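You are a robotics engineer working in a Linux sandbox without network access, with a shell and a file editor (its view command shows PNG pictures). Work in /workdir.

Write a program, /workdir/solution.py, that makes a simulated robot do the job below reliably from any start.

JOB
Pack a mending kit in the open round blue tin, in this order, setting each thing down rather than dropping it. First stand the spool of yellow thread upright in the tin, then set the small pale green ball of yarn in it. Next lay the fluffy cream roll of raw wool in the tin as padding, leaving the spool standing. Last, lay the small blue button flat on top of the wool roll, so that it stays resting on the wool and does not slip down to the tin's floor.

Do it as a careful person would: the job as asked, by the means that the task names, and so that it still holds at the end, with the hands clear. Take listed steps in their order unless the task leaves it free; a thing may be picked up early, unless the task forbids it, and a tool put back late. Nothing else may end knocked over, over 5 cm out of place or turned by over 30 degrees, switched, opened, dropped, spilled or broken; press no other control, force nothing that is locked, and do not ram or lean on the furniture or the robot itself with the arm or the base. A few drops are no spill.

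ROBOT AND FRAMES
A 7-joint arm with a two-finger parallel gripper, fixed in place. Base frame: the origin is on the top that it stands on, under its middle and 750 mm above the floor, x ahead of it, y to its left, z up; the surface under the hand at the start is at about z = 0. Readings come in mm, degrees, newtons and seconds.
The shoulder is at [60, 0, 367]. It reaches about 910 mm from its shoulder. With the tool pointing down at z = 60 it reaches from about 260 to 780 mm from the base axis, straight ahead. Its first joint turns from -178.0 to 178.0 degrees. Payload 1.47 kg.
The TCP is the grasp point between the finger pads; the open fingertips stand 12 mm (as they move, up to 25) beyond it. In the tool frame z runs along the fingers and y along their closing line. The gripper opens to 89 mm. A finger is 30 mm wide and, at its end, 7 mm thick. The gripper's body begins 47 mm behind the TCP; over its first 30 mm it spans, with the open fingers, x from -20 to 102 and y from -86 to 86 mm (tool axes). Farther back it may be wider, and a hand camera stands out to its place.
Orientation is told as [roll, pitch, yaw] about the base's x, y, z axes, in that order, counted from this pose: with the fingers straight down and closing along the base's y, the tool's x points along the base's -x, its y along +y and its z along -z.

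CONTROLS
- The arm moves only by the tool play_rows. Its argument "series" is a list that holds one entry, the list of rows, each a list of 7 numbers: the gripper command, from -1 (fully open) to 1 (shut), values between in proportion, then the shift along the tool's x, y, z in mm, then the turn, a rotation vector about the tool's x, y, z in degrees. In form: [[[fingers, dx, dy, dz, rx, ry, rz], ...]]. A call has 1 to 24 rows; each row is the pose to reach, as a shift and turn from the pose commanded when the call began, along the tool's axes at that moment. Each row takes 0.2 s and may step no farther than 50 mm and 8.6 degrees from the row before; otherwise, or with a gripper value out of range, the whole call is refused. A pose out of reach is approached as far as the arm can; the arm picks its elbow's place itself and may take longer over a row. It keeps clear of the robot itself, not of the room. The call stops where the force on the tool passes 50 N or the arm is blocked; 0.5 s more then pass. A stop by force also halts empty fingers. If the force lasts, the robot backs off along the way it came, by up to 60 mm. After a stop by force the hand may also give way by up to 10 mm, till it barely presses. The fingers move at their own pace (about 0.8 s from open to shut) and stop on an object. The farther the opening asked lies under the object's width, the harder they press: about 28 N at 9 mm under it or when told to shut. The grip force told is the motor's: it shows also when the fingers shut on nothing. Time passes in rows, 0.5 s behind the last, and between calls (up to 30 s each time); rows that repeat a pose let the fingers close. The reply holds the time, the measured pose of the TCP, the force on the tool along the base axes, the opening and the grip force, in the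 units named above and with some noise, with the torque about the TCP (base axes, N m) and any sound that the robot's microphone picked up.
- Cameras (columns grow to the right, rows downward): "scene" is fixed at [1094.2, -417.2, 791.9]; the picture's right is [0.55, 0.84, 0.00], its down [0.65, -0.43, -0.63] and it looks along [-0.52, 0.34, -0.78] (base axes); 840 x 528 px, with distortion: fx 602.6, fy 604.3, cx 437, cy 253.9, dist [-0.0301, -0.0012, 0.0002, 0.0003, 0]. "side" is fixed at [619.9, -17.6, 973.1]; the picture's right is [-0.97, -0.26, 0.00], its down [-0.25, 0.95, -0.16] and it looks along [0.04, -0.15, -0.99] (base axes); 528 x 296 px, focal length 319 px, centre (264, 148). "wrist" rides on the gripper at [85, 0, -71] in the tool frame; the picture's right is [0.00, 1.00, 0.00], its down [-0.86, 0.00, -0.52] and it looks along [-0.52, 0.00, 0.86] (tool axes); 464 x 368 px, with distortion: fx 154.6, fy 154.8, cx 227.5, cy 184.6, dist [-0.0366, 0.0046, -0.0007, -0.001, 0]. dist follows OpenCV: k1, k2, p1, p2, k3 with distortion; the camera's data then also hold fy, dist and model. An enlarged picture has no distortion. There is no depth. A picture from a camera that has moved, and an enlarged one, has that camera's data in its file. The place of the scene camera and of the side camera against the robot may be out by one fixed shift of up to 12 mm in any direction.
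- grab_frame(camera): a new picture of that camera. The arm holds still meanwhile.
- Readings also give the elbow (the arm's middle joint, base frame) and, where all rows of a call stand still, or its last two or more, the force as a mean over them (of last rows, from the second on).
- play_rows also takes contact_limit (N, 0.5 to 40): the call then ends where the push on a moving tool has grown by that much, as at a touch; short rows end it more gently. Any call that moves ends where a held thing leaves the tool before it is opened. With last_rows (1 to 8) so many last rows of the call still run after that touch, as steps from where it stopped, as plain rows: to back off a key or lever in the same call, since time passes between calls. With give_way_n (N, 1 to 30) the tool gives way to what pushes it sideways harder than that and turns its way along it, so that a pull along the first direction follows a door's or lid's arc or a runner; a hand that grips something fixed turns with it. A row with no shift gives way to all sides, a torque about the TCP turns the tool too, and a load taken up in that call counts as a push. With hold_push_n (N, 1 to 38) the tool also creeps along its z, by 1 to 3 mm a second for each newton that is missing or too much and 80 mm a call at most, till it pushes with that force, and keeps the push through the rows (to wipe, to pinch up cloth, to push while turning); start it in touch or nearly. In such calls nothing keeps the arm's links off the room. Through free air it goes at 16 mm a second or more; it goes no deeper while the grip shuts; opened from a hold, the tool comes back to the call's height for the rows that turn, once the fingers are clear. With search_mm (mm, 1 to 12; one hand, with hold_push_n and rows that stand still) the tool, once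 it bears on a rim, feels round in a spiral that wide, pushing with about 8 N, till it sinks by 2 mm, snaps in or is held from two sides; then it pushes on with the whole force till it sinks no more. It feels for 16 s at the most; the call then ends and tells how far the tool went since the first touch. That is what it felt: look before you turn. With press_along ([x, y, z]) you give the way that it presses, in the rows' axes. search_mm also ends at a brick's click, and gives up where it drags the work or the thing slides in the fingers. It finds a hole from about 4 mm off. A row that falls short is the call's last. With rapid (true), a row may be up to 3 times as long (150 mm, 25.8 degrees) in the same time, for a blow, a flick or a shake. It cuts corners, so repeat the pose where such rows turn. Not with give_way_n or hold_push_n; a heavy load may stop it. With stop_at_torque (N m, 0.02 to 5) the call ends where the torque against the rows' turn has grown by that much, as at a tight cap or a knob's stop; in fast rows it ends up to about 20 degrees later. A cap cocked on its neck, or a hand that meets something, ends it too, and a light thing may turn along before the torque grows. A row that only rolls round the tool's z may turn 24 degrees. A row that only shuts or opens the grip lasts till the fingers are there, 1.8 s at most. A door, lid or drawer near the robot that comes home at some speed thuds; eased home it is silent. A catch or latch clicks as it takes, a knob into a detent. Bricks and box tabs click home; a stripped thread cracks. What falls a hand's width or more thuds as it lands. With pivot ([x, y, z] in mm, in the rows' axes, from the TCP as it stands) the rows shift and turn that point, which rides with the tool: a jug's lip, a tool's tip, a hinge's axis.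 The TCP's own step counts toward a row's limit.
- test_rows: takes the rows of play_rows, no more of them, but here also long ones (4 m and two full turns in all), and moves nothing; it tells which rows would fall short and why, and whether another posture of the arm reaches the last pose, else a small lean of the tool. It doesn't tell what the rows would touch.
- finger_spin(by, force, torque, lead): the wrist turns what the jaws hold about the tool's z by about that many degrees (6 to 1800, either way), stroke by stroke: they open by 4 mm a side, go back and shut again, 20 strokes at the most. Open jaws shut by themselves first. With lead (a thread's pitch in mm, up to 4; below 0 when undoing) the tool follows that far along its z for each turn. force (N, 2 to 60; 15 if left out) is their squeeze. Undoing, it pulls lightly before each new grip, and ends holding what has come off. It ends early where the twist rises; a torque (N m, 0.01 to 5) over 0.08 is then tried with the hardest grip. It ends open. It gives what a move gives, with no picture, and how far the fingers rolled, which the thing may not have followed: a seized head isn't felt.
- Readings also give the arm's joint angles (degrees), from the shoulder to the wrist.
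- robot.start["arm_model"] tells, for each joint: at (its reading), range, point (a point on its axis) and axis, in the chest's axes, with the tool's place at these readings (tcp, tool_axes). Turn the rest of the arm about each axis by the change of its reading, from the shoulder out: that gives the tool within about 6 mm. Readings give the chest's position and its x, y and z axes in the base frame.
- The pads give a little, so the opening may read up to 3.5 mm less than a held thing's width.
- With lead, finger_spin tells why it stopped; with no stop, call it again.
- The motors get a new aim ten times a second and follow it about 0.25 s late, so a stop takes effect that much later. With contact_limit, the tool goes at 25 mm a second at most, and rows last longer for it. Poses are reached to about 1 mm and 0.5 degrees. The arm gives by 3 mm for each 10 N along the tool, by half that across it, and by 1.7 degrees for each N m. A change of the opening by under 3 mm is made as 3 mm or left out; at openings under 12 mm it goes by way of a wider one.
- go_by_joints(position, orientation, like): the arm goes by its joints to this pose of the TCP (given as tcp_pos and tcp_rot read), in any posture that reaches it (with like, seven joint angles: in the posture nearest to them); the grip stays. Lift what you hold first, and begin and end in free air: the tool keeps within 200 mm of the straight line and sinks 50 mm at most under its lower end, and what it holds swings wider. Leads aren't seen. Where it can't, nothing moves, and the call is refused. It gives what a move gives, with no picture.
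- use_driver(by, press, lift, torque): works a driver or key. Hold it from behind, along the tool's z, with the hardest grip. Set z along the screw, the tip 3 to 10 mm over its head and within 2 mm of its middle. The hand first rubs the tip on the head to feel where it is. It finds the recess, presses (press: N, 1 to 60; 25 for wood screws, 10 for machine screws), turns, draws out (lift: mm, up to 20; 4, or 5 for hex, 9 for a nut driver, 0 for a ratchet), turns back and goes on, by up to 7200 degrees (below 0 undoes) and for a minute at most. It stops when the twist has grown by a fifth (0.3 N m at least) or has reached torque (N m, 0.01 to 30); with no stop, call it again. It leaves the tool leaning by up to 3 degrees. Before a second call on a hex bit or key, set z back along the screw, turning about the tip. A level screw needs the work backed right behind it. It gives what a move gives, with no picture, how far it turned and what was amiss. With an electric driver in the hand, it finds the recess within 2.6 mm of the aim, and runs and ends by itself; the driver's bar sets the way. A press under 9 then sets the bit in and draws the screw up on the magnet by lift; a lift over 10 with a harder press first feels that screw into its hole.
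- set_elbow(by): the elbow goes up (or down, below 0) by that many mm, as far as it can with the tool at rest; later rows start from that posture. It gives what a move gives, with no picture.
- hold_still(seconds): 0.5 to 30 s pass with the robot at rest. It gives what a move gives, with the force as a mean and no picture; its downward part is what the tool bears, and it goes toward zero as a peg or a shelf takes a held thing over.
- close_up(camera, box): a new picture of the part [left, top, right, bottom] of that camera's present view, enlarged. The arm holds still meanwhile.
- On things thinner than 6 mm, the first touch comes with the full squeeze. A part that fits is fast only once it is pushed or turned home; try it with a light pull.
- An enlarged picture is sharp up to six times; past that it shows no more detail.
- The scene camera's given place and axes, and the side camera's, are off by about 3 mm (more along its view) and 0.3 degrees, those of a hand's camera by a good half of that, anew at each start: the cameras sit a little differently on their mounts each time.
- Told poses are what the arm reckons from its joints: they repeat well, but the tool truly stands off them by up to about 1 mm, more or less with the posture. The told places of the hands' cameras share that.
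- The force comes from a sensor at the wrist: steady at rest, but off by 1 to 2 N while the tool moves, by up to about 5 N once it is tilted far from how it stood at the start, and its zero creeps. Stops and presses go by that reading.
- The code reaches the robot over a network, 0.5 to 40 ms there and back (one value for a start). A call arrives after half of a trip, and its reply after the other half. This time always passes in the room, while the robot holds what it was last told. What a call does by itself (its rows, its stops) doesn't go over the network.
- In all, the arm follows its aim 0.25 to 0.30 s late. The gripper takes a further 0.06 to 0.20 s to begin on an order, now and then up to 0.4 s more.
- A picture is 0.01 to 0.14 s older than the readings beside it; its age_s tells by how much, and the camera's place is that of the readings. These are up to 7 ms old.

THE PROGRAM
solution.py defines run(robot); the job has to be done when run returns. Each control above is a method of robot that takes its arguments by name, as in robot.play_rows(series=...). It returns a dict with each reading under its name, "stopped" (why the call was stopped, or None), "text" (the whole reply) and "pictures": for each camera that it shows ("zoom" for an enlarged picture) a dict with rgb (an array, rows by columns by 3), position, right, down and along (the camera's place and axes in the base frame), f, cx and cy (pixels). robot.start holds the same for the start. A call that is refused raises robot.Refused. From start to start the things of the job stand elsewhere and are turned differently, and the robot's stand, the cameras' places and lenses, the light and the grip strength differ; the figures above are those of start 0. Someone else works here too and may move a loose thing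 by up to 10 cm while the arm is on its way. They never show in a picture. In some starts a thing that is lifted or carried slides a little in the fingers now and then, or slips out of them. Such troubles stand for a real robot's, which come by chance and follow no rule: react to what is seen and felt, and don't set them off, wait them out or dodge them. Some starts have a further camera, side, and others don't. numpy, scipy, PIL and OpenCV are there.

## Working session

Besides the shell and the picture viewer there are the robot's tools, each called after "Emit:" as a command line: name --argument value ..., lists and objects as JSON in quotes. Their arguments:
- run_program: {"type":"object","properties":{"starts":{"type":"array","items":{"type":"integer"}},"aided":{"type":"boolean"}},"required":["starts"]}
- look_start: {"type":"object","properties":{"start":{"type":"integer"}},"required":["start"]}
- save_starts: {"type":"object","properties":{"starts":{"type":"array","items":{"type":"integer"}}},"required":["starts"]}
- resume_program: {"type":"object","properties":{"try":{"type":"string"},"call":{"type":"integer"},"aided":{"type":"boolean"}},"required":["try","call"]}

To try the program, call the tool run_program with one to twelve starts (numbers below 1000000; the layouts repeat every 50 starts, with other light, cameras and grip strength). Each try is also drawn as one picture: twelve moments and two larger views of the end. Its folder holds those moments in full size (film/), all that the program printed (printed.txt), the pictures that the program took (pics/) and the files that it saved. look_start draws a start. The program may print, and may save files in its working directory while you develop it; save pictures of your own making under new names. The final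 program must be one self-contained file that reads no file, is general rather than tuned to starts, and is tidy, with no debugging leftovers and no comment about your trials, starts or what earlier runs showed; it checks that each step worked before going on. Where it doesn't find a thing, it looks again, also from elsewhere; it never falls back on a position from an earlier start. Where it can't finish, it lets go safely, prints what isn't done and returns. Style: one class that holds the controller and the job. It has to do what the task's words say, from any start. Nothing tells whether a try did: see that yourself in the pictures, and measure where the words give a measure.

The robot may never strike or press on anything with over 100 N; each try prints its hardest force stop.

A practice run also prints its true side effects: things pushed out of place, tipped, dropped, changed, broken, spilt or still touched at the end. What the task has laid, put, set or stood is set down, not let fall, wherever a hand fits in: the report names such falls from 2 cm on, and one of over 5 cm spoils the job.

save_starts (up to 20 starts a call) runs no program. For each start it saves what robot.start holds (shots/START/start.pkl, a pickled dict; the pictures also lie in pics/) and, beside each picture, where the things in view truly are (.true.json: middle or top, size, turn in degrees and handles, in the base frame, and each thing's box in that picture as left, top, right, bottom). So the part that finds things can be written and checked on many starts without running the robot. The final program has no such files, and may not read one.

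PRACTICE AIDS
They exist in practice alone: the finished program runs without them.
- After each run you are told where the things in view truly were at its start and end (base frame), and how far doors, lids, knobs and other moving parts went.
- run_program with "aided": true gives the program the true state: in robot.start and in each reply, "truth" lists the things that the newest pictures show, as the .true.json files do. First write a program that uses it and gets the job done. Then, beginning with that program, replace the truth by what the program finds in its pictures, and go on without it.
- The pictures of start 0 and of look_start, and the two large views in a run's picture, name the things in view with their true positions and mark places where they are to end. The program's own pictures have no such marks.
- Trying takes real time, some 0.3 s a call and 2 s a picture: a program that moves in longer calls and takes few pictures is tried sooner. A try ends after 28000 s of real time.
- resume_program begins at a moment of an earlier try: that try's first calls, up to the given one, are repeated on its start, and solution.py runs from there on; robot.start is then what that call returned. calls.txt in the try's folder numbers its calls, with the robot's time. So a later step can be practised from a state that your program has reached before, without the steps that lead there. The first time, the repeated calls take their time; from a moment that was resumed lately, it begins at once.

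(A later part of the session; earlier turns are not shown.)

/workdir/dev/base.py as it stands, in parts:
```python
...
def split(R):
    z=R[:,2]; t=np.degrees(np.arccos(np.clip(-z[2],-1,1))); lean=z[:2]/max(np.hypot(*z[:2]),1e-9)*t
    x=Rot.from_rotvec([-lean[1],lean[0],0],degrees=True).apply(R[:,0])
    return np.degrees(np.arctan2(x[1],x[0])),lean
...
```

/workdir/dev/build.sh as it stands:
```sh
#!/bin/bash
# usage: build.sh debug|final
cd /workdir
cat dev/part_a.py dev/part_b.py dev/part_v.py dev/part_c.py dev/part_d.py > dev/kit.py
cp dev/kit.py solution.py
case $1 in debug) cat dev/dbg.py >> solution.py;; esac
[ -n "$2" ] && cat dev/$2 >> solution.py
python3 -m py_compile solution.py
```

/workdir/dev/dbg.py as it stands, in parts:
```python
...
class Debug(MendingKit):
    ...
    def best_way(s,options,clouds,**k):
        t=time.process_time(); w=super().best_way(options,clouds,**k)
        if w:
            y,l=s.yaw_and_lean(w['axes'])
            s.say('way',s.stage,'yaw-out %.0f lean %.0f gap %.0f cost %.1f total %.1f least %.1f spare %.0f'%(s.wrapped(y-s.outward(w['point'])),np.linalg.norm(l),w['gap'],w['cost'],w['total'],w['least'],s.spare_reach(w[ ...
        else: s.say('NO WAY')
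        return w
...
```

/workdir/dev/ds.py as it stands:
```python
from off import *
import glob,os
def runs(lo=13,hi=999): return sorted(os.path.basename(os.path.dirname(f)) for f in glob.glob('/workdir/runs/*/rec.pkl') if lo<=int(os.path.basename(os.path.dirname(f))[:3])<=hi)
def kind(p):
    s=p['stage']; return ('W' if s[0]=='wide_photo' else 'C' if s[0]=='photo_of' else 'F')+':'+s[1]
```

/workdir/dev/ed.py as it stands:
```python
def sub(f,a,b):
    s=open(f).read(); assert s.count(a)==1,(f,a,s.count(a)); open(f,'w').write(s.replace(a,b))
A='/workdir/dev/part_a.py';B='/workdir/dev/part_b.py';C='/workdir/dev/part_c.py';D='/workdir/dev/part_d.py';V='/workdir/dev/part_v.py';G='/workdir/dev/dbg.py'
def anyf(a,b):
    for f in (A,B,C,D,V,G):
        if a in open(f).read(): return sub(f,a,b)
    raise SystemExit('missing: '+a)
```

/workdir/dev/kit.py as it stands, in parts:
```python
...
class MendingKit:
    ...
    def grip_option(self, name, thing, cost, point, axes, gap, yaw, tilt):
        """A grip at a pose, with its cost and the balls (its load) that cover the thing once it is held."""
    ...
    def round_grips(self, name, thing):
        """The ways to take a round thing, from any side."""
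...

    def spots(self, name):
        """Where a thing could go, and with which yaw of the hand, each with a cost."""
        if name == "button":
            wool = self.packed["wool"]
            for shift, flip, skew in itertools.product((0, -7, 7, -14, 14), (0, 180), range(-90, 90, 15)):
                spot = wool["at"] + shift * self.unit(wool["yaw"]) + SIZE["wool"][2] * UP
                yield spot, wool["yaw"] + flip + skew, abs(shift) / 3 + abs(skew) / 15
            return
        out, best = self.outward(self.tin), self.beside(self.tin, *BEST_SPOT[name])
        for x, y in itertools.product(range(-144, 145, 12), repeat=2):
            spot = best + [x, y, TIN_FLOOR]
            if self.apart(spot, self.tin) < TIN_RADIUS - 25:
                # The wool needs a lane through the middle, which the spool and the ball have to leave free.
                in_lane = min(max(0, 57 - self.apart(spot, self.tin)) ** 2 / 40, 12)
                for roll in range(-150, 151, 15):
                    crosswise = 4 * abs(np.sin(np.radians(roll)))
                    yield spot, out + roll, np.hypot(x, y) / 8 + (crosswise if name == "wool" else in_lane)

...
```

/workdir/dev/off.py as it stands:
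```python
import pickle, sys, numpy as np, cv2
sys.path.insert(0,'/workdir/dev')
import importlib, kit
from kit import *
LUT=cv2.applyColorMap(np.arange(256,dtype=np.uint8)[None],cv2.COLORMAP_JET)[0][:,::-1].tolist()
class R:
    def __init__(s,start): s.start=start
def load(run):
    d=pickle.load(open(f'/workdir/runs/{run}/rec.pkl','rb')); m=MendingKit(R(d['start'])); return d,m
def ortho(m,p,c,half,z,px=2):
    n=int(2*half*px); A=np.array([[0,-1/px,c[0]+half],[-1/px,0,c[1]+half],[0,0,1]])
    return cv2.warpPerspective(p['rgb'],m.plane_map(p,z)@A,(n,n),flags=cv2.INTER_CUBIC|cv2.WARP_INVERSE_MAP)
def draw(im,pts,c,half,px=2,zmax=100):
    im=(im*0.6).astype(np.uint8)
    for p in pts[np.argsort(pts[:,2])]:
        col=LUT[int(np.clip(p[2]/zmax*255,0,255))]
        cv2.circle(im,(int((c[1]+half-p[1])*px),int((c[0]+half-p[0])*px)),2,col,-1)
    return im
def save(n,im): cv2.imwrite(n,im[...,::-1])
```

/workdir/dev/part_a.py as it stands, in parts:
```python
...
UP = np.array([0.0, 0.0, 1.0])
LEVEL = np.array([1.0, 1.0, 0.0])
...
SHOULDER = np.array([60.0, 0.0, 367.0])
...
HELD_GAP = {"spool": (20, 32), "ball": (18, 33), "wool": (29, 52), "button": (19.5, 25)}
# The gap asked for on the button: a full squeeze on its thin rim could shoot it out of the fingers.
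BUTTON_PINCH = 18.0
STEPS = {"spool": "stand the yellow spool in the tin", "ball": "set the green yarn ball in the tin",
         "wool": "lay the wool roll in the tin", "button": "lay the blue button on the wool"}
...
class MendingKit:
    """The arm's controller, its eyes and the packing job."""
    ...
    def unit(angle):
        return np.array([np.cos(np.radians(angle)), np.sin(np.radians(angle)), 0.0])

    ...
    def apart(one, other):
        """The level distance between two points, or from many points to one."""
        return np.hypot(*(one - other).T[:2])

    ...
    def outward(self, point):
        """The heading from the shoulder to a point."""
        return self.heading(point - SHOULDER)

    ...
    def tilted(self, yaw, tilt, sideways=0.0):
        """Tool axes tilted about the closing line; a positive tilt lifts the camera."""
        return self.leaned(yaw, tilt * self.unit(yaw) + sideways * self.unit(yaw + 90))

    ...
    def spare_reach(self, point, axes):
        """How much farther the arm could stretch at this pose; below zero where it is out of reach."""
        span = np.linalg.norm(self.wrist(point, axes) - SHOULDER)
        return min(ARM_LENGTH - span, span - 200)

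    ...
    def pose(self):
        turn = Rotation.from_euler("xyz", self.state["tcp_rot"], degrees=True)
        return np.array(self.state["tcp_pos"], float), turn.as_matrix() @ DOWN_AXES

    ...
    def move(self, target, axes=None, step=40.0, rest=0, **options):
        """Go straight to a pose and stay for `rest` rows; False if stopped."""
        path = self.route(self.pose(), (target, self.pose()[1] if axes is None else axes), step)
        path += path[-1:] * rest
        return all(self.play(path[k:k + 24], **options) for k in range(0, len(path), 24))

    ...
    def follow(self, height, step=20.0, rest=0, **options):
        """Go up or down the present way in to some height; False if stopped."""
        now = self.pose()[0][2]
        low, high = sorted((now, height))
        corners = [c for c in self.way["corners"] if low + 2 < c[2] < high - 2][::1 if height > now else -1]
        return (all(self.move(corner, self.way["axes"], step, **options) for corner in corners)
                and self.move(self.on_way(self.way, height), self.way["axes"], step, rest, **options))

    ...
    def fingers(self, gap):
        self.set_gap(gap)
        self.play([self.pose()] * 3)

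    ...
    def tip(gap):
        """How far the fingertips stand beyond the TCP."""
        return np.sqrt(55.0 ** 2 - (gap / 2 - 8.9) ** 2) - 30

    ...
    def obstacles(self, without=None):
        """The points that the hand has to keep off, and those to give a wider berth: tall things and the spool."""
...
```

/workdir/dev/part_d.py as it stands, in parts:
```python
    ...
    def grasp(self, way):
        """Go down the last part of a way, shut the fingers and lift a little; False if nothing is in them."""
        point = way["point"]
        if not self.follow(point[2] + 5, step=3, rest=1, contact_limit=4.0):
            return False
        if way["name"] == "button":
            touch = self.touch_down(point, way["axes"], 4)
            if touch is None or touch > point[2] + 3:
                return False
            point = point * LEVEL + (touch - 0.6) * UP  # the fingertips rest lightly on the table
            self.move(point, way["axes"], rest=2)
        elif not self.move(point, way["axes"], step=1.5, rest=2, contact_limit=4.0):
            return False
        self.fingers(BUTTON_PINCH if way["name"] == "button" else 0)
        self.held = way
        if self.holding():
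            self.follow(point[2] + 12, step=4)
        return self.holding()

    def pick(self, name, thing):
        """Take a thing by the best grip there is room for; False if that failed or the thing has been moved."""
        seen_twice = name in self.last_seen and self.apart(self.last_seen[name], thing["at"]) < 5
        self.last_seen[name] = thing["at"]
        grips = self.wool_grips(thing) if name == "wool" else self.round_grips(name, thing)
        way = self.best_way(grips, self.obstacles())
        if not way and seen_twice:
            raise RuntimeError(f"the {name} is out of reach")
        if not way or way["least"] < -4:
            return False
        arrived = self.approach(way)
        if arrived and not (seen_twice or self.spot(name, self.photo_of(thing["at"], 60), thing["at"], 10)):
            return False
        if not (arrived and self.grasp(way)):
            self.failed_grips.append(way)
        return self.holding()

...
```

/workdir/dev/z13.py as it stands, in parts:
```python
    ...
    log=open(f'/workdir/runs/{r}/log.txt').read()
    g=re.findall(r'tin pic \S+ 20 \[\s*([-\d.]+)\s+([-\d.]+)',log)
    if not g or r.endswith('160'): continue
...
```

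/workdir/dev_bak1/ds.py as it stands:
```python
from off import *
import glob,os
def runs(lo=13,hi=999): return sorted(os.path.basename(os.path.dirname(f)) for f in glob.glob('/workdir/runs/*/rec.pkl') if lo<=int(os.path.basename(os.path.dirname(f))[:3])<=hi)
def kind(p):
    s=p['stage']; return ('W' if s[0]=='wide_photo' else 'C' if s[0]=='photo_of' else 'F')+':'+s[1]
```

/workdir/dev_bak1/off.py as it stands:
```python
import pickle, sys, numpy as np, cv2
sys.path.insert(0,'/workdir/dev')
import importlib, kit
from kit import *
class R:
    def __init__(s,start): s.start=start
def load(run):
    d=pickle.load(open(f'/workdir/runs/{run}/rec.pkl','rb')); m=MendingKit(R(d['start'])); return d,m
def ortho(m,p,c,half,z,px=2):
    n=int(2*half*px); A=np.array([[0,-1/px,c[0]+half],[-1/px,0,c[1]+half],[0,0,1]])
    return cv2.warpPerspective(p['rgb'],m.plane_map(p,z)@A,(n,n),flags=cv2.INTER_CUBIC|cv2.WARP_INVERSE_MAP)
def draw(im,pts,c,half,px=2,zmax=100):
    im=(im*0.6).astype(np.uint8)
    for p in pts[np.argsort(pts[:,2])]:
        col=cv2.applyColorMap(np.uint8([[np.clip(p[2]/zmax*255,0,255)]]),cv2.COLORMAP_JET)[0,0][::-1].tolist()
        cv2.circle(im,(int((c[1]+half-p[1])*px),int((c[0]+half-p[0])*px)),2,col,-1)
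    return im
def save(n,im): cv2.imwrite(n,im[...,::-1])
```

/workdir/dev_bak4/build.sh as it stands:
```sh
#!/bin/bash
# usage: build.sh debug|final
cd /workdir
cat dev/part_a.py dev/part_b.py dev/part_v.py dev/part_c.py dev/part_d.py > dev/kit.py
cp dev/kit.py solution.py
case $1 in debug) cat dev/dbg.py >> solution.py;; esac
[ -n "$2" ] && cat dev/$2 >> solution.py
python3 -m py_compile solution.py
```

Emit:
run_program --starts '[163,164,165,166,167,168,169,170,171,172,173,174]'

```text
start 163: the program ran to its end; ended at 369 s after 207 calls; force stops 0; side effects: none; picture: runs/043_start163/film.png
truly, at the start (base frame, mm): thread spool middle [618.0, 485.0, 22.0], turned 40.0 degrees; bobbin tin middle [420.0, 430.0, 43.0], turned 0.0 degrees; small green yarn ball middle [272.0, 649.0, 14.0]; roll of raw wool middle [659.0, 243.0, 11.0], turned -13.0 degrees; button middle [672.0, 448.0, 2.0], turned 49.0 degrees; sanding block middle [320.0, 290.0, 15.0], turned 4.0 degrees; wide shed stick middle [385.0, 195.0, 4.0], turned 0.0 degrees; waxing sponge middle [470.0, 290.0, 14.0]; thread spool middle [590.0, 435.0, 22.0], turned 0.0 degrees; warp thread middle [78.0, 425.0, 23.0]; warp thread middle [73.0, 426.0, 23.0]; warp thread middle [67.0, 428.0, 23.0]; warp thread middle [63.0, 429.0, 23.0]; warp thread middle [57.0, 430.0, 23.0]; white skein middle [318.0, 597.0, 19.0]; thread spool middle [590.0, 535.0, 22.0], turned 80.0 degrees
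truly, at the end (base frame, mm): thread spool middle [373.0, 463.0, 26.0], turned 168.0 degrees; bobbin tin middle [420.0, 430.0, 43.0], turned 0.0 degrees; small green yarn ball middle [457.0, 388.0, 18.0]; roll of raw wool middle [445.0, 444.0, 15.0], turned 51.0 degrees; button middle [440.0, 437.0, 27.0], turned 8.0 degrees; sanding block middle [320.0, 290.0, 15.0], turned 4.0 degrees; wide shed stick middle [385.0, 195.0, 4.0], turned 0.0 degrees; waxing sponge middle [470.0, 290.0, 14.0]; warp thread middle [78.0, 425.0, 23.0]; warp thread middle [73.0, 426.0, 23.0]; warp thread middle [67.0, 428.0, 23.0]; warp thread middle [63.0, 429.0, 23.0]; white skein middle [318.0, 597.0, 19.0]; warp thread middle [57.0, 430.0, 23.0]; warp thread middle [52.0, 432.0, 23.0]; thread spool middle [590.0, 435.0, 22.0], turned 0.0 degrees
truly, parts that move: licker-in roller turns from 0 (shut) to 360 (open) degrees: 0 at the start, 0 to 0 on the way, 0 at the end; drum carder crank turns from 0 (shut) to 360 (open) degrees: 0 at the start, 0 to 0 on the way, 0 at the end

start 164: the program ran to its end; ended at 387 s after 211 calls; force stops 0; side effects: none; picture: runs/043_start164/film.png
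truly, at the start (base frame, mm): thread spool middle [632.0, 484.0, 22.0], turned 68.0 degrees; bobbin tin middle [420.0, 430.0, 43.0], turned 0.0 degrees; small green yarn ball middle [272.0, 649.0, 14.0]; roll of raw wool middle [643.0, 355.0, 11.0], turned -106.0 degrees; button middle [659.0, 274.0, 2.0], turned 90.0 degrees; sanding block middle [320.0, 290.0, 15.0], turned 4.0 degrees; wide shed stick middle [385.0, 195.0, 4.0], turned 0.0 degrees; waxing sponge middle [470.0, 290.0, 14.0]; warp thread middle [78.0, 425.0, 23.0]; warp thread middle [73.0, 426.0, 23.0]; thread spool middle [590.0, 435.0, 22.0], turned 0.0 degrees; warp thread middle [67.0, 428.0, 23.0]; warp thread middle [63.0, 429.0, 23.0]; warp thread middle [57.0, 430.0, 23.0]; warp thread middle [52.0, 432.0, 23.0]; warp thread middle [46.0, 433.0, 23.0]
truly, at the end (base frame, mm): thread spool middle [373.0, 464.0, 26.0], turned 165.0 degrees; bobbin tin middle [420.0, 430.0, 43.0], turned 0.0 degrees; small green yarn ball middle [457.0, 388.0, 18.0]; roll of raw wool middle [448.0, 448.0, 15.0], turned 51.0 degrees; button middle [448.0, 448.0, 27.0], turned -131.0 degrees; sanding block middle [320.0, 290.0, 15.0], turned 4.0 degrees; wide shed stick middle [385.0, 195.0, 4.0], turned 0.0 degrees; waxing sponge middle [470.0, 290.0, 14.0]; warp thread middle [78.0, 425.0, 23.0]; warp thread middle [73.0, 426.0, 23.0]; warp thread middle [67.0, 428.0, 23.0]; warp thread middle [63.0, 429.0, 23.0]; white skein middle [318.0, 597.0, 19.0]; warp thread middle [57.0, 430.0, 23.0]; warp thread middle [52.0, 432.0, 23.0]; thread spool middle [590.0, 435.0, 22.0], turned 0.0 degrees
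truly, parts that move: licker-in roller turns from 0 (shut) to 360 (open) degrees: 0 at the start, 0 to 0 on the way, 0 at the end; drum carder crank turns from 0 (shut) to 360 (open) degrees: 0 at the start, 0 to 0 on the way, 0 at the end

start 165: the program ran to its end; ended at 383 s after 216 calls; force stops 0; side effects: none; picture: runs/043_start165/film.png
truly, at the start (base frame, mm): thread spool middle [709.0, 467.0, 22.0], turned 73.0 degrees; bobbin tin middle [470.0, 430.0, 43.0], turned 0.0 degrees; small green yarn ball middle [322.0, 649.0, 14.0]; roll of raw wool middle [676.0, 344.0, 11.0], turned -3.0 degrees; button middle [608.0, 477.0, 2.0], turned 73.0 degrees; grooved heddle bar middle [12.0, 383.0, 31.0], turned -104.0 degrees; warp thread middle [50.0, 427.0, 23.0]; warp thread middle [46.0, 428.0, 23.0]; warp thread middle [56.0, 426.0, 23.0]; warp thread middle [40.0, 430.0, 23.0]; warp thread middle [62.0, 429.0, 23.0]; warp thread middle [35.0, 431.0, 23.0]; warp thread middle [30.0, 433.0, 23.0]; warp thread middle [69.0, 432.0, 23.0]; warp thread middle [25.0, 434.0, 23.0]; warp thread middle [75.0, 435.0, 23.0]
truly, at the end (base frame, mm): thread spool middle [427.0, 465.0, 26.0], turned 127.0 degrees; bobbin tin middle [470.0, 430.0, 43.0], turned 0.0 degrees; small green yarn ball middle [505.0, 387.0, 18.0]; roll of raw wool middle [497.0, 445.0, 15.0], turned 46.0 degrees; button middle [497.0, 441.0, 27.0], turned 91.0 degrees; sanding block middle [370.0, 290.0, 15.0], turned 4.0 degrees; wide shed stick middle [435.0, 195.0, 4.0], turned 0.0 degrees; waxing sponge middle [520.0, 290.0, 14.0]; warp thread middle [128.0, 425.0, 23.0]; warp thread middle [123.0, 426.0, 23.0]; warp thread middle [117.0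, 428.0, 23.0]; warp thread middle [113.0, 429.0, 23.0]; warp thread middle [107.0, 430.0, 23.0]; warp thread middle [102.0, 432.0, 23.0]; white skein middle [368.0, 597.0, 19.0]; warp thread middle [96.0, 433.0, 23.0]
truly, parts that move: licker-in roller turns from 0 (shut) to 360 (open) degrees: 0 at the start, 0 to 0 on the way, 0 at the end; drum carder crank turns from 0 (shut) to 360 (open) degrees: 0 at the start, 0 to 0 on the way, 0 at the end

start 166: the program ran to its end; ended at 370 s after 204 calls; force stops 0; side effects: none; picture: runs/043_start166/film.png
truly, at the start (base frame, mm): thread spool middle [658.0, 459.0, 22.0], turned 127.0 degrees; bobbin tin middle [420.0, 430.0, 43.0], turned 0.0 degrees; small green yarn ball middle [272.0, 649.0, 14.0]; roll of raw wool middle [631.0, 354.0, 11.0], turned 91.0 degrees; button middle [628.0, 272.0, 2.0], turned 46.0 degrees; sanding block middle [320.0, 290.0, 15.0], turned 4.0 degrees; wide shed stick middle [385.0, 195.0, 4.0], turned 0.0 degrees; waxing sponge middle [470.0, 290.0, 14.0]; warp thread middle [78.0, 425.0, 23.0]; warp thread middle [73.0, 426.0, 23.0]; warp thread middle [67.0, 428.0, 23.0]; warp thread middle [63.0, 429.0, 23.0]; warp thread middle [57.0, 430.0, 23.0]; warp thread middle [52.0, 432.0, 23.0]; warp thread middle [46.0, 433.0, 23.0]; warp thread middle [42.0, 434.0, 23.0]
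truly, at the end (base frame, mm): thread spool middle [375.0, 463.0, 26.0], turned -70.0 degrees; bobbin tin middle [420.0, 430.0, 43.0], turned 0.0 degrees; small green yarn ball middle [457.0, 388.0, 18.0]; roll of raw wool middle [446.0, 445.0, 15.0], turned 50.0 degrees; button middle [446.0, 444.0, 27.0], turned 139.0 degrees; sanding block middle [320.0, 290.0, 15.0], turned 4.0 degrees; wide shed stick middle [385.0, 195.0, 4.0], turned 0.0 degrees; waxing sponge middle [470.0, 290.0, 14.0]; warp thread middle [78.0, 425.0, 23.0]; warp thread middle [73.0, 426.0, 23.0]; warp thread middle [67.0, 428.0, 23.0]; warp thread middle [63.0, 429.0, 23.0]; white skein middle [318.0, 597.0, 19.0]; warp thread middle [57.0, 430.0, 23.0]; thread spool middle [590.0, 435.0, 22.0], turned 0.0 degrees; warp thread middle [52.0, 432.0, 23.0]
truly, parts that move: licker-in roller turns from 0 (shut) to 360 (open) degrees: 0 at the start, 0 to 0 on the way, 0 at the end; drum carder crank turns from 0 (shut) to 360 (open) degrees: 0 at the start, 0 to 0 on the way, 0 at the end

start 167: the program ran to its end; ended at 96 s after 67 calls; force stops 0; side effects: none; picture: runs/043_start167/film.png
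truly, at the start (base frame, mm): thread spool middle [705.0, 476.0, 22.0], turned 100.0 degrees; bobbin tin middle [470.0, 430.0, 43.0], turned 0.0 degrees; small green yarn ball middle [322.0, 649.0, 14.0]; roll of raw wool middle [726.0, 380.0, 11.0], turned -169.0 degrees; button middle [674.0, 238.0, 2.0], turned 10.0 degrees; warp thread middle [128.0, 425.0, 23.0]; warp thread middle [123.0, 426.0, 23.0]; warp thread middle [117.0, 428.0, 23.0]; warp thread middle [113.0, 429.0, 23.0]; warp thread middle [107.0, 430.0, 23.0]; warp thread middle [102.0, 432.0, 23.0]; warp thread middle [96.0, 433.0, 23.0]; warp thread middle [92.0, 434.0, 23.0]; warp thread middle [86.0, 436.0, 23.0]; warp thread middle [81.0, 437.0, 23.0]; warp thread middle [75.0, 435.0, 23.0]
truly, at the end (base frame, mm): thread spool middle [758.0, 544.0, 22.0], turned 99.0 degrees; bobbin tin middle [470.0, 430.0, 43.0], turned 0.0 degrees; small green yarn ball middle [322.0, 649.0, 14.0]; roll of raw wool middle [726.0, 380.0, 11.0], turned -169.0 degrees; button middle [674.0, 238.0, 2.0], turned 10.0 degrees; thread spool middle [640.0, 435.0, 22.0], turned 0.0 degrees; thread spool middle [640.0, 535.0, 22.0], turned 80.0 degrees; drum carder crank middle [883.0, 440.0, 106.0], turned to 0.0 degrees (shut 0.0, open 360.0); waxing sponge middle [520.0, 290.0, 14.0]; licker-in roller middle [878.0, 336.0, 79.0], turned to 0.0 degrees (shut 0.0, open 360.0); thick straw skein middle [494.0, 633.0, 27.0]; grey and orange skein middle [584.0, 649.0, 17.0]; small red skein middle [463.0, 639.0, 8.0]; sanding block middle [370.0, 290.0, 15.0], turned 4.0 degrees
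truly, parts that move: licker-in roller turns from 0 (shut) to 360 (open) degrees: 0 at the start, 0 to 0 on the way, 0 at the end; drum carder crank turns from 0 (shut) to 360 (open) degrees: 0 at the start, 0 to 0 on the way, 0 at the end
Stopped: the spool is out of reach
Not done: stand the yellow spool in the tin
Not done: set the green yarn ball in the tin
Not done: lay the wool roll in the tin
Not done: lay the blue button on the wool

start 168: the program ran to its end; ended at 347 s after 203 calls; force stops 0; side effects: none; picture: runs/043_start168/film.png
truly, at the start (base frame, mm): thread spool middle [668.0, 485.0, 22.0], turned 40.0 degrees; bobbin tin middle [470.0, 430.0, 43.0], turned 0.0 degrees; small green yarn ball middle [322.0, 649.0, 14.0]; roll of raw wool middle [657.0, 271.0, 11.0], turned 40.0 degrees; button middle [634.0, 179.0, 2.0], turned 161.0 degrees; warp thread middle [128.0, 425.0, 23.0]; warp thread middle [123.0, 426.0, 23.0]; warp thread middle [117.0, 428.0, 23.0]; warp thread middle [113.0, 429.0, 23.0]; warp thread middle [107.0, 430.0, 23.0]; warp thread middle [102.0, 432.0, 23.0]; warp thread middle [96.0, 433.0, 23.0]; warp thread middle [92.0, 434.0, 23.0]; warp thread middle [86.0, 436.0, 23.0]; warp thread middle [81.0, 437.0, 23.0]; warp thread middle [75.0, 435.0, 23.0]
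truly, at the end (base frame, mm): thread spool middle [426.0, 479.0, 26.0], turned 94.0 degrees; bobbin tin middle [470.0, 430.0, 43.0], turned 0.0 degrees; small green yarn ball middle [504.0, 387.0, 18.0]; roll of raw wool middle [498.0, 445.0, 15.0], turned 46.0 degrees; button middle [498.0, 443.0, 27.0], turned -167.0 degrees; sanding block middle [370.0, 290.0, 15.0], turned 4.0 degrees; wide shed stick middle [435.0, 195.0, 4.0], turned 0.0 degrees; waxing sponge middle [520.0, 290.0, 14.0]; warp thread middle [128.0, 425.0, 23.0]; warp thread middle [123.0, 426.0, 23.0]; warp thread middle [117.0, 428.0, 23.0]; warp thread middle [113.0, 429.0, 23.0]; warp thread middle [107.0, 430.0, 23.0]; warp thread middle [102.0, 432.0, 23.0]; white skein middle [368.0, 597.0, 19.0]; warp thread middle [96.0, 433.0, 23.0]
truly, parts that move: licker-in roller turns from 0 (shut) to 360 (open) degrees: 0 at the start, 0 to 0 on the way, 0 at the end; drum carder crank turns from 0 (shut) to 360 (open) degrees: 0 at the start, 0 to 0 on the way, 0 at the end

start 169: the program ran to its end; ended at 343 s after 206 calls; force stops 0; side effects: none; picture: runs/043_start169/film.png
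truly, at the start (base frame, mm): thread spool middle [668.0, 485.0, 22.0], turned 40.0 degrees; bobbin tin middle [470.0, 430.0, 43.0], turned 0.0 degrees; small green yarn ball middle [322.0, 649.0, 14.0]; roll of raw wool middle [676.0, 347.0, 11.0], turned -179.0 degrees; button middle [705.0, 286.0, 2.0], turned 39.0 degrees; sanding block middle [370.0, 290.0, 15.0], turned 4.0 degrees; warp thread middle [128.0, 425.0, 23.0]; warp thread middle [123.0, 426.0, 23.0]; warp thread middle [117.0, 428.0, 23.0]; warp thread middle [113.0, 429.0, 23.0]; warp thread middle [107.0, 430.0, 23.0]; warp thread middle [102.0, 432.0, 23.0]; warp thread middle [96.0, 433.0, 23.0]; wide shed stick middle [435.0, 195.0, 4.0], turned 0.0 degrees; warp thread middle [92.0, 434.0, 23.0]; waxing sponge middle [520.0, 290.0, 14.0]
truly, at the end (base frame, mm): thread spool middle [426.0, 467.0, 26.0], turned 143.0 degrees; bobbin tin middle [470.0, 430.0, 43.0], turned 0.0 degrees; small green yarn ball middle [504.0, 396.0, 18.0]; roll of raw wool middle [495.0, 454.0, 15.0], turned -134.0 degrees; button middle [500.0, 459.0, 27.0], turned 37.0 degrees; sanding block middle [370.0, 290.0, 15.0], turned 4.0 degrees; wide shed stick middle [435.0, 195.0, 4.0], turned 0.0 degrees; waxing sponge middle [520.0, 290.0, 14.0]; warp thread middle [128.0, 425.0, 23.0]; warp thread middle [123.0, 426.0, 23.0]; warp thread middle [117.0, 428.0, 23.0]; warp thread middle [113.0, 429.0, 23.0]; warp thread middle [107.0, 430.0, 23.0]; warp thread middle [102.0, 432.0, 23.0]; white skein middle [368.0, 597.0, 19.0]; warp thread middle [96.0, 433.0, 23.0]
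truly, parts that move: licker-in roller turns from 0 (shut) to 360 (open) degrees: 0 at the start, 0 to 0 on the way, 0 at the end; drum carder crank turns from 0 (shut) to 360 (open) degrees: 0 at the start, 0 to 0 on the way, 0 at the end

start 170: the program ran to its end; ended at 378 s after 219 calls; force stops 0; side effects: none; picture: runs/043_start170/film.png
truly, at the start (base frame, mm): thread spool middle [754.0, 473.0, 22.0], turned -152.0 degrees; bobbin tin middle [520.0, 430.0, 43.0], turned 0.0 degrees; small green yarn ball middle [372.0, 649.0, 14.0]; roll of raw wool middle [756.0, 383.0, 11.0], turned 91.0 degrees; button middle [694.0, 152.0, 2.0], turned 110.0 degrees; sanding block middle [420.0, 290.0, 15.0], turned 4.0 degrees; waxing sponge middle [570.0, 290.0, 14.0]; wide shed stick middle [485.0, 195.0, 4.0], turned 0.0 degrees; warp thread middle [178.0, 425.0, 23.0]; warp thread middle [173.0, 426.0, 23.0]; white skein middle [418.0, 597.0, 19.0]; warp thread middle [167.0, 428.0, 23.0]; warp thread middle [163.0, 429.0, 23.0]; warp thread middle [157.0, 430.0, 23.0]; warp thread middle [152.0, 432.0, 23.0]; thread spool middle [690.0, 435.0, 22.0], turned 0.0 degrees
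truly, at the end (base frame, mm): thread spool middle [477.0, 468.0, 26.0], turned -53.0 degrees; bobbin tin middle [520.0, 430.0, 43.0], turned 0.0 degrees; small green yarn ball middle [552.0, 384.0, 18.0]; roll of raw wool middle [550.0, 456.0, 15.0], turned 59.0 degrees; button middle [552.0, 456.0, 27.0], turned 159.0 degrees; sanding block middle [420.0, 290.0, 15.0], turned 4.0 degrees; wide shed stick middle [485.0, 195.0, 4.0], turned 0.0 degrees; waxing sponge middle [570.0, 290.0, 14.0]; warp thread middle [178.0, 425.0, 23.0]; warp thread middle [173.0, 426.0, 23.0]; warp thread middle [167.0, 428.0, 23.0]; warp thread middle [163.0, 429.0, 23.0]; warp thread middle [157.0, 430.0, 23.0]; warp thread middle [152.0, 432.0, 23.0]; warp thread middle [146.0, 433.0, 23.0]; white skein middle [418.0, 597.0, 19.0]
truly, parts that move: licker-in roller turns from 0 (shut) to 360 (open) degrees: 0 at the start, 0 to 0 on the way, 0 at the end; drum carder crank turns from 0 (shut) to 360 (open) degrees: 0 at the start, 0 to 0 on the way, 0 at the end

start 171: the program ran to its end; ended at 374 s after 208 calls; force stops 0; side effects: none; picture: runs/043_start171/film.png
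truly, at the start (base frame, mm): thread spool middle [668.0, 485.0, 22.0], turned 40.0 degrees; bobbin tin middle [470.0, 430.0, 43.0], turned 0.0 degrees; small green yarn ball middle [322.0, 649.0, 14.0]; roll of raw wool middle [716.0, 256.0, 11.0], turned 48.0 degrees; button middle [616.0, 229.0, 2.0], turned -63.0 degrees; grooved heddle bar middle [12.0, 383.0, 31.0], turned -104.0 degrees; warp thread middle [50.0, 427.0, 23.0]; warp thread middle [56.0, 426.0, 23.0]; warp thread middle [46.0, 428.0, 23.0]; warp thread middle [40.0, 430.0, 23.0]; warp thread middle [35.0, 431.0, 23.0]; warp thread middle [62.0, 429.0, 23.0]; warp thread middle [30.0, 433.0, 23.0]; warp thread middle [25.0, 434.0, 23.0]; warp thread middle [69.0, 432.0, 23.0]; warp thread middle [19.0, 435.0, 23.0]
truly, at the end (base frame, mm): thread spool middle [424.0, 467.0, 26.0], turned 146.0 degrees; bobbin tin middle [470.0, 430.0, 43.0], turned 0.0 degrees; small green yarn ball middle [503.0, 389.0, 18.0]; roll of raw wool middle [496.0, 457.0, 15.0], turned 47.0 degrees; button middle [496.0, 458.0, 27.0], turned -43.0 degrees; sanding block middle [370.0, 290.0, 15.0], turned 4.0 degrees; wide shed stick middle [435.0, 195.0, 4.0], turned 0.0 degrees; waxing sponge middle [520.0, 290.0, 14.0]; warp thread middle [128.0, 425.0, 23.0]; warp thread middle [123.0, 426.0, 23.0]; warp thread middle [117.0, 428.0, 23.0]; warp thread middle [113.0, 429.0, 23.0]; warp thread middle [107.0, 430.0, 23.0]; warp thread middle [102.0, 432.0, 23.0]; white skein middle [368.0, 597.0, 19.0]; warp thread middle [96.0, 433.0, 23.0]
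truly, parts that move: licker-in roller turns from 0 (shut) to 360 (open) degrees: 0 at the start, 0 to 0 on the way, 0 at the end; drum carder crank turns from 0 (shut) to 360 (open) degrees: 0 at the start, 0 to 0 on the way, 0 at the end

start 172: the program ran to its end; ended at 389 s after 212 calls; force stops 0; side effects: none; picture: runs/043_start172/film.png
truly, at the start (base frame, mm): thread spool middle [667.0, 453.0, 22.0], turned -122.0 degrees; bobbin tin middle [420.0, 430.0, 43.0], turned 0.0 degrees; small green yarn ball middle [272.0, 649.0, 14.0]; roll of raw wool middle [661.0, 361.0, 11.0], turned 17.0 degrees; button middle [609.0, 163.0, 2.0], turned 19.0 degrees; wide shed stick middle [385.0, 195.0, 4.0], turned 0.0 degrees; waxing sponge middle [470.0, 290.0, 14.0]; sanding block middle [320.0, 290.0, 15.0], turned 4.0 degrees; thread spool middle [590.0, 435.0, 22.0], turned 0.0 degrees; licker-in roller middle [828.0, 336.0, 79.0], turned to 0.0 degrees (shut 0.0, open 360.0)
truly, at the end (base frame, mm): thread spool middle [372.0, 464.0, 26.0], turned 6.0 degrees; bobbin tin middle [420.0, 430.0, 43.0], turned 0.0 degrees; small green yarn ball middle [456.0, 399.0, 18.0]; roll of raw wool middle [448.0, 460.0, 15.0], turned 36.0 degrees; button middle [450.0, 461.0, 27.0], turned 35.0 degrees; sanding block middle [320.0, 290.0, 15.0], turned 4.0 degrees; wide shed stick middle [385.0, 195.0, 4.0], turned 0.0 degrees; waxing sponge middle [470.0, 290.0, 14.0]; warp thread middle [78.0, 425.0, 23.0]; warp thread middle [73.0, 426.0, 23.0]; warp thread middle [67.0, 428.0, 23.0]; warp thread middle [63.0, 429.0, 23.0]; white skein middle [318.0, 597.0, 19.0]; warp thread middle [57.0, 430.0, 23.0]; warp thread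 middle [52.0, 432.0, 23.0]; thread spool middle [590.0, 435.0, 22.0], turned 0.0 degrees
truly, parts that move: licker-in roller turns from 0 (shut) to 360 (open) degrees: 0 at the start, 0 to 0 on the way, 0 at the end; drum carder crank turns from 0 (shut) to 360 (open) degrees: 0 at the start, 0 to 0 on the way, 0 at the end

start 173: the program ran to its end; ended at 332 s after 199 calls; force stops 0; side effects: none; picture: runs/043_start173/film.png
truly, at the start (base frame, mm): thread spool middle [668.0, 485.0, 22.0], turned 40.0 degrees; bobbin tin middle [470.0, 430.0, 43.0], turned 0.0 degrees; small green yarn ball middle [322.0, 649.0, 14.0]; roll of raw wool middle [719.0, 376.0, 11.0], turned 69.0 degrees; button middle [715.0, 477.0, 2.0], turned -1.0 degrees; warp thread middle [128.0, 425.0, 23.0]; warp thread middle [123.0, 426.0, 23.0]; warp thread middle [117.0, 428.0, 23.0]; warp thread middle [113.0, 429.0, 23.0]; warp thread middle [107.0, 430.0, 23.0]; warp thread middle [102.0, 432.0, 23.0]; warp thread middle [96.0, 433.0, 23.0]; warp thread middle [92.0, 434.0, 23.0]; warp thread middle [86.0, 436.0, 23.0]; warp thread middle [81.0, 437.0, 23.0]; warp thread middle [75.0, 435.0, 23.0]
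truly, at the end (base frame, mm): thread spool middle [426.0, 466.0, 26.0], turned 146.0 degrees; bobbin tin middle [470.0, 430.0, 43.0], turned 0.0 degrees; small green yarn ball middle [503.0, 389.0, 18.0]; roll of raw wool middle [497.0, 446.0, 15.0], turned 46.0 degrees; button middle [785.0, 528.0, 2.0], turned 4.0 degrees; thread spool middle [640.0, 435.0, 22.0], turned 0.0 degrees; drum carder crank middle [883.0, 440.0, 106.0], turned to 0.0 degrees (shut 0.0, open 360.0); thread spool middle [640.0, 535.0, 22.0], turned 80.0 degrees; licker-in roller middle [878.0, 336.0, 79.0], turned to 0.0 degrees (shut 0.0, open 360.0); waxing sponge middle [520.0, 290.0, 14.0]; grey and orange skein middle [584.0, 649.0, 17.0]; thick straw skein middle [494.0, 633.0, 27.0]
truly, parts that move: licker-in roller turns from 0 (shut) to 360 (open) degrees: 0 at the start, 0 to 0 on the way, 0 at the end; drum carder crank turns from 0 (shut) to 360 (open) degrees: 0 at the start, 0 to 0 on the way, 0 at the end
Stopped: the button is out of reach
Not done: lay the blue button on the wool

start 174: the program ran to its end; ended at 344 s after 185 calls; force stops 0; side effects: none; picture: runs/043_start174/film.png
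truly, at the start (base frame, mm): thread spool middle [700.0, 479.0, 22.0], turned 113.0 degrees; bobbin tin middle [470.0, 430.0, 43.0], turned 0.0 degrees; small green yarn ball middle [322.0, 649.0, 14.0]; roll of raw wool middle [697.0, 359.0, 11.0], turned 105.0 degrees; button middle [689.0, 174.0, 2.0], turned -141.0 degrees; warp thread middle [128.0, 425.0, 23.0]; warp thread middle [123.0, 426.0, 23.0]; warp thread middle [117.0, 428.0, 23.0]; warp thread middle [113.0, 429.0, 23.0]; warp thread middle [107.0, 430.0, 23.0]; warp thread middle [102.0, 432.0, 23.0]; warp thread middle [96.0, 433.0, 23.0]; warp thread middle [92.0, 434.0, 23.0]; warp thread middle [86.0, 436.0, 23.0]; warp thread middle [81.0, 437.0, 23.0]; warp thread middle [75.0, 435.0, 23.0]
truly, at the end (base frame, mm): thread spool middle [425.0, 467.0, 26.0], turned -123.0 degrees; bobbin tin middle [470.0, 430.0, 43.0], turned 0.0 degrees; small green yarn ball middle [504.0, 395.0, 18.0]; roll of raw wool middle [499.0, 455.0, 15.0], turned 39.0 degrees; button middle [499.0, 455.0, 27.0], turned -117.0 degrees; sanding block middle [370.0, 290.0, 15.0], turned 4.0 degrees; wide shed stick middle [435.0, 195.0, 4.0], turned 0.0 degrees; waxing sponge middle [520.0, 290.0, 14.0]; warp thread middle [128.0, 425.0, 23.0]; warp thread middle [123.0, 426.0, 23.0]; warp thread middle [117.0, 428.0, 23.0]; warp thread middle [113.0, 429.0, 23.0]; warp thread middle [107.0, 430.0, 23.0]; warp thread middle [102.0, 432.0, 23.0]; warp thread middle [96.0, 433.0, 23.0]; white skein middle [368.0, 597.0, 19.0]
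truly, parts that move: licker-in roller turns from 0 (shut) to 360 (open) degrees: 0 at the start, 0 to 0 on the way, 0 at the end; drum carder crank turns from 0 (shut) to 360 (open) degrees: 0 at the start, 0 to 0 on the way, 0 at the end
```

```bash
cd /workdir/dev; cat > z15.py <<'E'
from ds import *
import re
rows=[]
for f in sorted(glob.glob('/workdir/runs/0[2-4]*/log.txt')):
    run=f.split('/')[-2]
    if int(run[:3]) in (36,37,38,39,40,41,42): continue
    L=open(f).read()
    for n in ('spool','ball','wool','button'):
        P=[np.array([float(a),float(b),0]) for a,b,z in re.findall(r'spot %s pic \d+ 15 \[\s*([-\d.]+)\s+([-\d.]+)\s+([-\d.]+)\s*\] \S+ sure'%n,L) if float(z)==0]
        if len(P)>1 and np.linalg.norm(P[0]-P[-1])>20: rows.append((n,run,round(np.hypot(P[0][0]-60,P[0][1])),round(np.hypot(P[-1][0]-60,P[-1][1])),round(np.linalg.norm(P[0]-P[-1])),'PUT %s True'%n in L))
for r in sorted(rows,key=lambda r:(r[0],r[3])): print(r)
m=MendingKit(R({}))
for n in ('spool','button'):
    for r in range(900,800,-1):
        th=dict(at=np.array([60.+r,0,0]),yaw=0)
        g=[g for g in m.round_grips(n,th) if abs(g['roll'])<5 and m.spare_reach(g['point'],g['axes'])>1]
        if g: print(n,r,g[0]['tilt']); break
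E
OMP_NUM_THREADS=1 timeout 550 python3 z15.py; cat ../runs/043_start167/log.txt | cut -c1-170
```

```text
('button', '035_start157', 590, 580, 64, True)
('button', '043_start171', 602, 595, 57, True)
('button', '032_start114', 658, 676, 51, True)
('button', '033_start115', 726, 687, 54, True)
('button', '043_start166', 632, 694, 66, True)
('button', '043_start170', 653, 695, 64, True)
('button', '043_start173', 812, 899, 86, False)
('spool', '029_start77', 739, 688, 67, True)
('spool', '028_start58', 753, 697, 67, True)
('spool', '028_start56', 777, 701, 99, True)
('spool', '032_start113', 740, 714, 61, True)
('spool', '043_start169', 778, 725, 79, True)
('spool', '034_start103', 809, 739, 83, True)
('spool', '028_start60', 815, 771, 74, True)
('spool', '029_start68', 779, 773, 87, True)
('spool', '043_start168', 779, 776, 83, True)
('spool', '043_start165', 802, 780, 56, True)
('spool', '033_start128', 824, 784, 71, True)
('spool', '035_start156', 775, 798, 69, True)
('spool', '043_start163', 740, 808, 68, True)
('spool', '043_start164', 750, 820, 79, True)
('spool', '029_start74', 800, 823, 62, True)
('spool', '043_start172', 759, 828, 70, True)
('spool', '028_start59', 780, 870, 91, True)
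('spool', '030_start102', 815, 870, 93, False)
('spool', '028_start51', 808, 877, 72, False)
('spool', '043_start167', 799, 882, 86, False)
('spool', '034_start139', 849, 894, 63, False)
spool 870 48
button 849 54
0.0   tin pic None 450 [465.3 421.4   0. ] err None
0.0   tin pic None 450 [470.4 430.    0. ] err None
7.3   tin pic 0 260 [469.  429.9   0. ] err None
12.2   tin pic 1 20 [468.6 428.3   0. ] err None
33.7   tin pic 2 20 [470.8 429.    0. ] err None
33.7   lens error [-1.1 -0.4]
33.7   spot spool pic 0 400 [700.6 473.9   0. ] 0 sure n 3 cpu 1.1
40.1   spot spool pic 3 130 [703.7 474.2   0. ] 0 sure n 3 cpu 0.2
40.1   spot spool pic 4 15 [703.6 473.8   0. ] 0 sure n 1 cpu 0.0
49.2 way spool yaw-out -24 lean 32 gap 44 cost 2.2 total 2.6 least 16.2 spare 20 [698.2 472.6  42.3] lift 40 back 37 cpu 2.8 [3836, 1946]
65.0   spot spool pic 12 10 NONE cpu 0.0
65.0 PICK spool False gap 44.1 
70.6   spot spool pic 13 130 [756.1 540.7   0. ] 0 sure n 3 cpu 0.1
70.6   spot spool pic 14 15 [756.  540.2   0. ] 0 sure n 1 cpu 0.0
72.5   spot spool pic 15 130 [756.5 541.6   0. ] 0 sure n 2 cpu 0.2
72.5   spot spool pic 16 15 [756.5 541.2   0. ] 0 sure n 1 cpu 0.1
82.0 NO WAY
82.0 PICK spool False gap 44.1 
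87.0   spot spool pic 24 130 [756.4 541.7   0. ] 0 sure n 2 cpu 0.2
87.0   spot spool pic 25 15 [756.4 541.3   0. ] 0 sure n 1 cpu 0.0
96.4 NO WAY
```

```bash
cd /workdir/dev; grep -h SHORT ../runs/0*/log.txt | tail -8 | cut -c1-200; grep -E "grasp" ../runs/028_start59/joints.txt | head -8; grep -E "way|PICK|STOP" ../runs/028_start59/log.txt | head; python3 - <<'E'
from ds import *
d,m=load('043_start167'); am=d['start']['arm_model']; print(am)
E
```

```text
281.5 SHORT far as the arm can: row 1 (row 1: joint 1 at its end (1 is at the shoulder); short by 16.0 mm and 0.0 degrees)
180.3 SHORT far as the arm can: row 8 (row 8: joint 1 at its end (1 is at the shoulder); short by 11.0 mm and 3.0 degrees)
181.0 SHORT far as the arm can: row 1 (row 1: joint 1 at its end (1 is at the shoulder); short by 13.0 mm and 1.0 degrees)
181.8 SHORT far as the arm can: row 1 (row 1: joint 1 at its end (1 is at the shoulder); short by 14.0 mm and 4.0 degrees)
174.6 SHORT r as the arm can: row 12 (row 12: joint 1 at its end (1 is at the shoulder); short by 24.0 mm and 1.0 degrees)
175.6 SHORT far as the arm can: row 2 (row 2: joint 1 at its end (1 is at the shoulder); short by 32.0 mm and 0.0 degrees)
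298.6 SHORT r as the arm can: row 14 (row 14: joint 1 at its end (1 is at the shoulder); short by 14.0 mm and 1.0 degrees)
299.4 SHORT  far as the arm can: row 1 (row 1: joint 1 at its end (1 is at the shoulder); short by 9.0 mm and 0.0 degrees)
99.0 [46, 96, -22, 35, 3, -1, 25] [715, 535, 49] move/follow/grasp
100.8 [46, 98, -24, 32, 4, 0, 26] [714, 536, 45] move/grasp/pick
102.4 [46, 98, -24, 31, 4, 0, 25] [714, 536, 44] grasp/pick/pick
103.8 [47, 93, -21, 38, 3, -2, 24] [714, 535, 55] move/follow/grasp
227.2 [73, 72, 2, 52, -8, 59, 118] [273, 656, 34] move/follow/grasp
228.8 [73, 73, 2, 51, -8, 59, 118] [272, 656, 30] move/grasp/pick
230.4 [73, 73, 2, 51, -8, 59, 118] [272, 656, 30] grasp/pick/pick
231.6 [73, 71, 2, 52, -8, 60, 118] [273, 655, 41] move/follow/grasp
43.3 way spool yaw-out -40 lean 28 gap 44 cost 1.8 total 2.7 least 16.1 spare 15 [662.1 489.3  42.8] lift 14 back 70 cpu 2.9 [3716, 1910]
59.3 PICK spool False gap 43.7 
78.5 way spool yaw-out -8 lean 54 gap 44 cost 36.1 total 87.7 least -1.2 spare 1 [714.3 535.3  43.8] lift 14 back 120 cpu 2.1 [3565, 1848]
103.8 PICK spool True gap 27.6 
103.8 way spool yaw-out 131 lean 54 gap 38 cost 6.1 total 17.7 least 1.1 spare 9 [374.3 432.   47.8] lift 40 back 0 cpu 9.1 [3565, 1848]
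136.0 way spool yaw-out 131 lean 54 gap 38 cost 6.1 total 18.1 least 1.0 spare 8 [376.3 431.8  47.8] lift 40 back 0 cpu 9.3 [3565, 1848]
203.5 way ball yaw-out -112 lean 6 gap 52 cost 0.6 total 5.2 least 3.8 spare 18 [272.6 655.6  29.3] lift 40 back 0 cpu 5.1 [6727, 63]
231.6 PICK ball True gap 24.0 
231.6 way ball yaw-out -85 lean 6 gap 47 cost 1.6 total 1.6 least 11.1 spare 152 [456.7 402.5  33.3] lift 40 back 0 cpu 1.4 [6727, 63]
284.1 way wool yaw-out 53 lean 0 gap 59 cost 0.3 total 0.3 least 20.0 spare 159 [594.9 152.6  26. ] lift 40 back 0 cpu 0.7 [3022, 618]
{'at': [73.93, -9.56, 6.01, 141.8, 1.39, 47.89, -100.98], 'range': [[-175.0, 175.0], [-116.0, 118.0], [-175.0, 175.0], [-3.0, 181.0], [-175.0, 175.0], [-95.0, 178.0], [-175.0, 175.0]], 'point': [[60.0, 0.0, 0.0], [60.0, 0.0, 0.0], [46.5, -46.8, 289.0], [55.5, 4.2, 297.6], [112.3, 304.4, 124.5], [112.3, 304.4, 124.5], [126.8, 378.7, 27.3]], 'axis': [[0.0, 0.0, 1.0], [-0.9609, 0.2768, 0.0], [-0.046, -0.1596, 0.9861], [-0.9842, 0.1761, -0.0174], [0.1418, 0.7261, -0.6728], [-0.9814, 0.1922, 0.0005], [-0.0011, -0.0029, -1.0]], 'slides': [False, False, False, False, False, False, False], 'tcp': [126.6, 378.3, -122.5], 'tool_axes': [[-1.0, 0.0018, 0.0011], [0.0018, 1.0, -0.0029], [-0.0011, -0.0029, -1.0]]}
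```

```bash
cd /workdir/dev; rm -rf ../dev_bak5; mkdir ../dev_bak5; cp part_*.py dbg.py build.sh ../dev_bak5/; python3 - <<'E'
from ed import *
anyf('''# The gap asked for on the button: a full squeeze on its thin rim could shoot it out of the fingers.
BUTTON_PINCH = 18.0
''','''# The gap asked for on the button's rim or the spool's edge, which a full squeeze could shoot out of the fingers.
LIGHT_PINCH = 18.0
''')
anyf("self.fingers(BUTTON_PINCH if","self.fingers(LIGHT_PINCH if")
anyf('''    def spots(self, name):
''','''    def edge_grips(self, thing):
        """The ways to pinch a far spool short of its middle, with room for the hand to draw it in."""
        for turn, tilt, short in itertools.product((0, -5, 5), (45, 48, 51, 54), range(11)):
            yaw = self.outward(thing["at"]) + turn
            axes, draw = self.tilted(yaw, tilt), -(short + 12) * self.unit(yaw)
            point = thing["at"] + 40 * UP - short * self.unit(yaw) - axes @ [15, 0, self.tip(24)]
            option = self.grip_option("spool", thing, short ** 2, point, axes, 38, yaw, tilt)
            drawn = option["parts"] + np.float32([*axes.T @ draw, 0, 0, 0, 0])
            yield dict(option, parts=np.vstack([option["parts"], drawn]), draw=draw)

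    def spots(self, name):
''')
anyf('''    def pick(self, name, thing):
''','''    def draw_in(self, way):
        """Go down the last part of a way, and slide the spool nearer by its edge; False if stopped."""
        if not self.follow(way["point"][2], step=1.5, rest=2, contact_limit=4.0):
            return False
        self.fingers(LIGHT_PINCH)
        slid = self.move(way["point"] + way["draw"] + 0.5 * UP, way["axes"], step=1.5, rest=2, contact_limit=4.0)
        self.fingers(way["gap"])
        self.way = dict(way, corners=way["corners"] + (self.pose()[0] - way["point"]) * LEVEL)
        return slid

    def pick(self, name, thing):
''')
anyf('''        if not way and seen_twice:
''','''        if not way and name == "spool":
            way = self.best_way(self.edge_grips(thing), self.obstacles())
        if not way and seen_twice:
''')
anyf('''        if not (arrived and self.grasp(way)):
''','''        if not (arrived and (self.draw_in(way) if "draw" in way else self.grasp(way))):
''')
E
./build.sh debug; cat > z16.py <<'E'
from ds import *
for run in ('043_start167','028_start51','034_start139'):
    d,m=load(run); c=[c for c in d['calls'] if c[1]=='spool'][-1]; th=c[2]; m.clutter=c[4]
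    import re
    g=re.findall(r'tin pic \S+ 20 \[\s*([-\d.]+)\s+([-\d.]+)',open(f'/workdir/runs/{run}/log.txt').read()); m.tin=np.array([float(g[0][0]),float(g[0][1]),0])
    w=m.best_way(m.edge_grips(th),m.obstacles())
    print(run,th['at'],m.apart(th['at'],SHOULDER),w and (w['tilt'],w['draw'],np.linalg.norm(w['draw'])-12,w['total'],w['least'],m.spare_reach(w['point'],w['axes']),w['corners']))
for r in range(890,860,-1):
    th=dict(at=np.array([60.+r,0,0]),yaw=0)
    g=[g for g in m.edge_grips(th) if m.spare_reach(g['point'],g['axes'])>1]
    if g: print(r,min(np.linalg.norm(x['draw'])-12 for x in g).round(),end='; ')
E
OMP_NUM_THREADS=1 timeout 300 python3 z16.py
```

```text
043_start167 [756.37220967 541.33119212   0.        ] 882.028182072557 (51, array([-16.79997171, -10.85177177,  -0.        ]), np.float64(8.0), np.float64(82.48120967481059), 2.620974816115421, np.float64(1.138431348734116), array([[725.45983619, 521.36365719,  44.0207969 ],
       [725.45983619, 521.36365719,  58.0207969 ],
       [679.7637306 , 491.84672007, 102.07322427],
       [679.7637306 , 491.84672007, 250.        ]]))
028_start51 [783.9885659  495.32875525   0.        ] 877.2172019128978 (45, array([-15.6851435,  -8.8304175,  -0.       ]), np.float64(6.0), np.float64(220.50171236982146), -17.16513442993164, np.float64(1.3550611151518979), array([[754.16723328, 478.53995012,  47.00924325],
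       [754.16723328, 478.53995012,  61.00924325],
       [711.0352892 , 454.25754085, 110.50671793],
       [711.0352892 , 454.25754085, 250.        ]]))
034_start139 [820.33723899 469.38745557   0.        ] 893.5531883647193 None
884 10.0; 883 9.0; 882 8.0; 881 7.0; 880 6.0; 879 5.0; 878 4.0; 877 3.0; 876 2.0; 875 1.0; 874 0.0; 873 0.0; 872 0.0; 871 0.0; 870 0.0; 869 0.0; 868 0.0; 867 0.0; 866 0.0; 865 0.0; 864 0.0; 863 0.0; 862 0.0; 861 0.0; 
```

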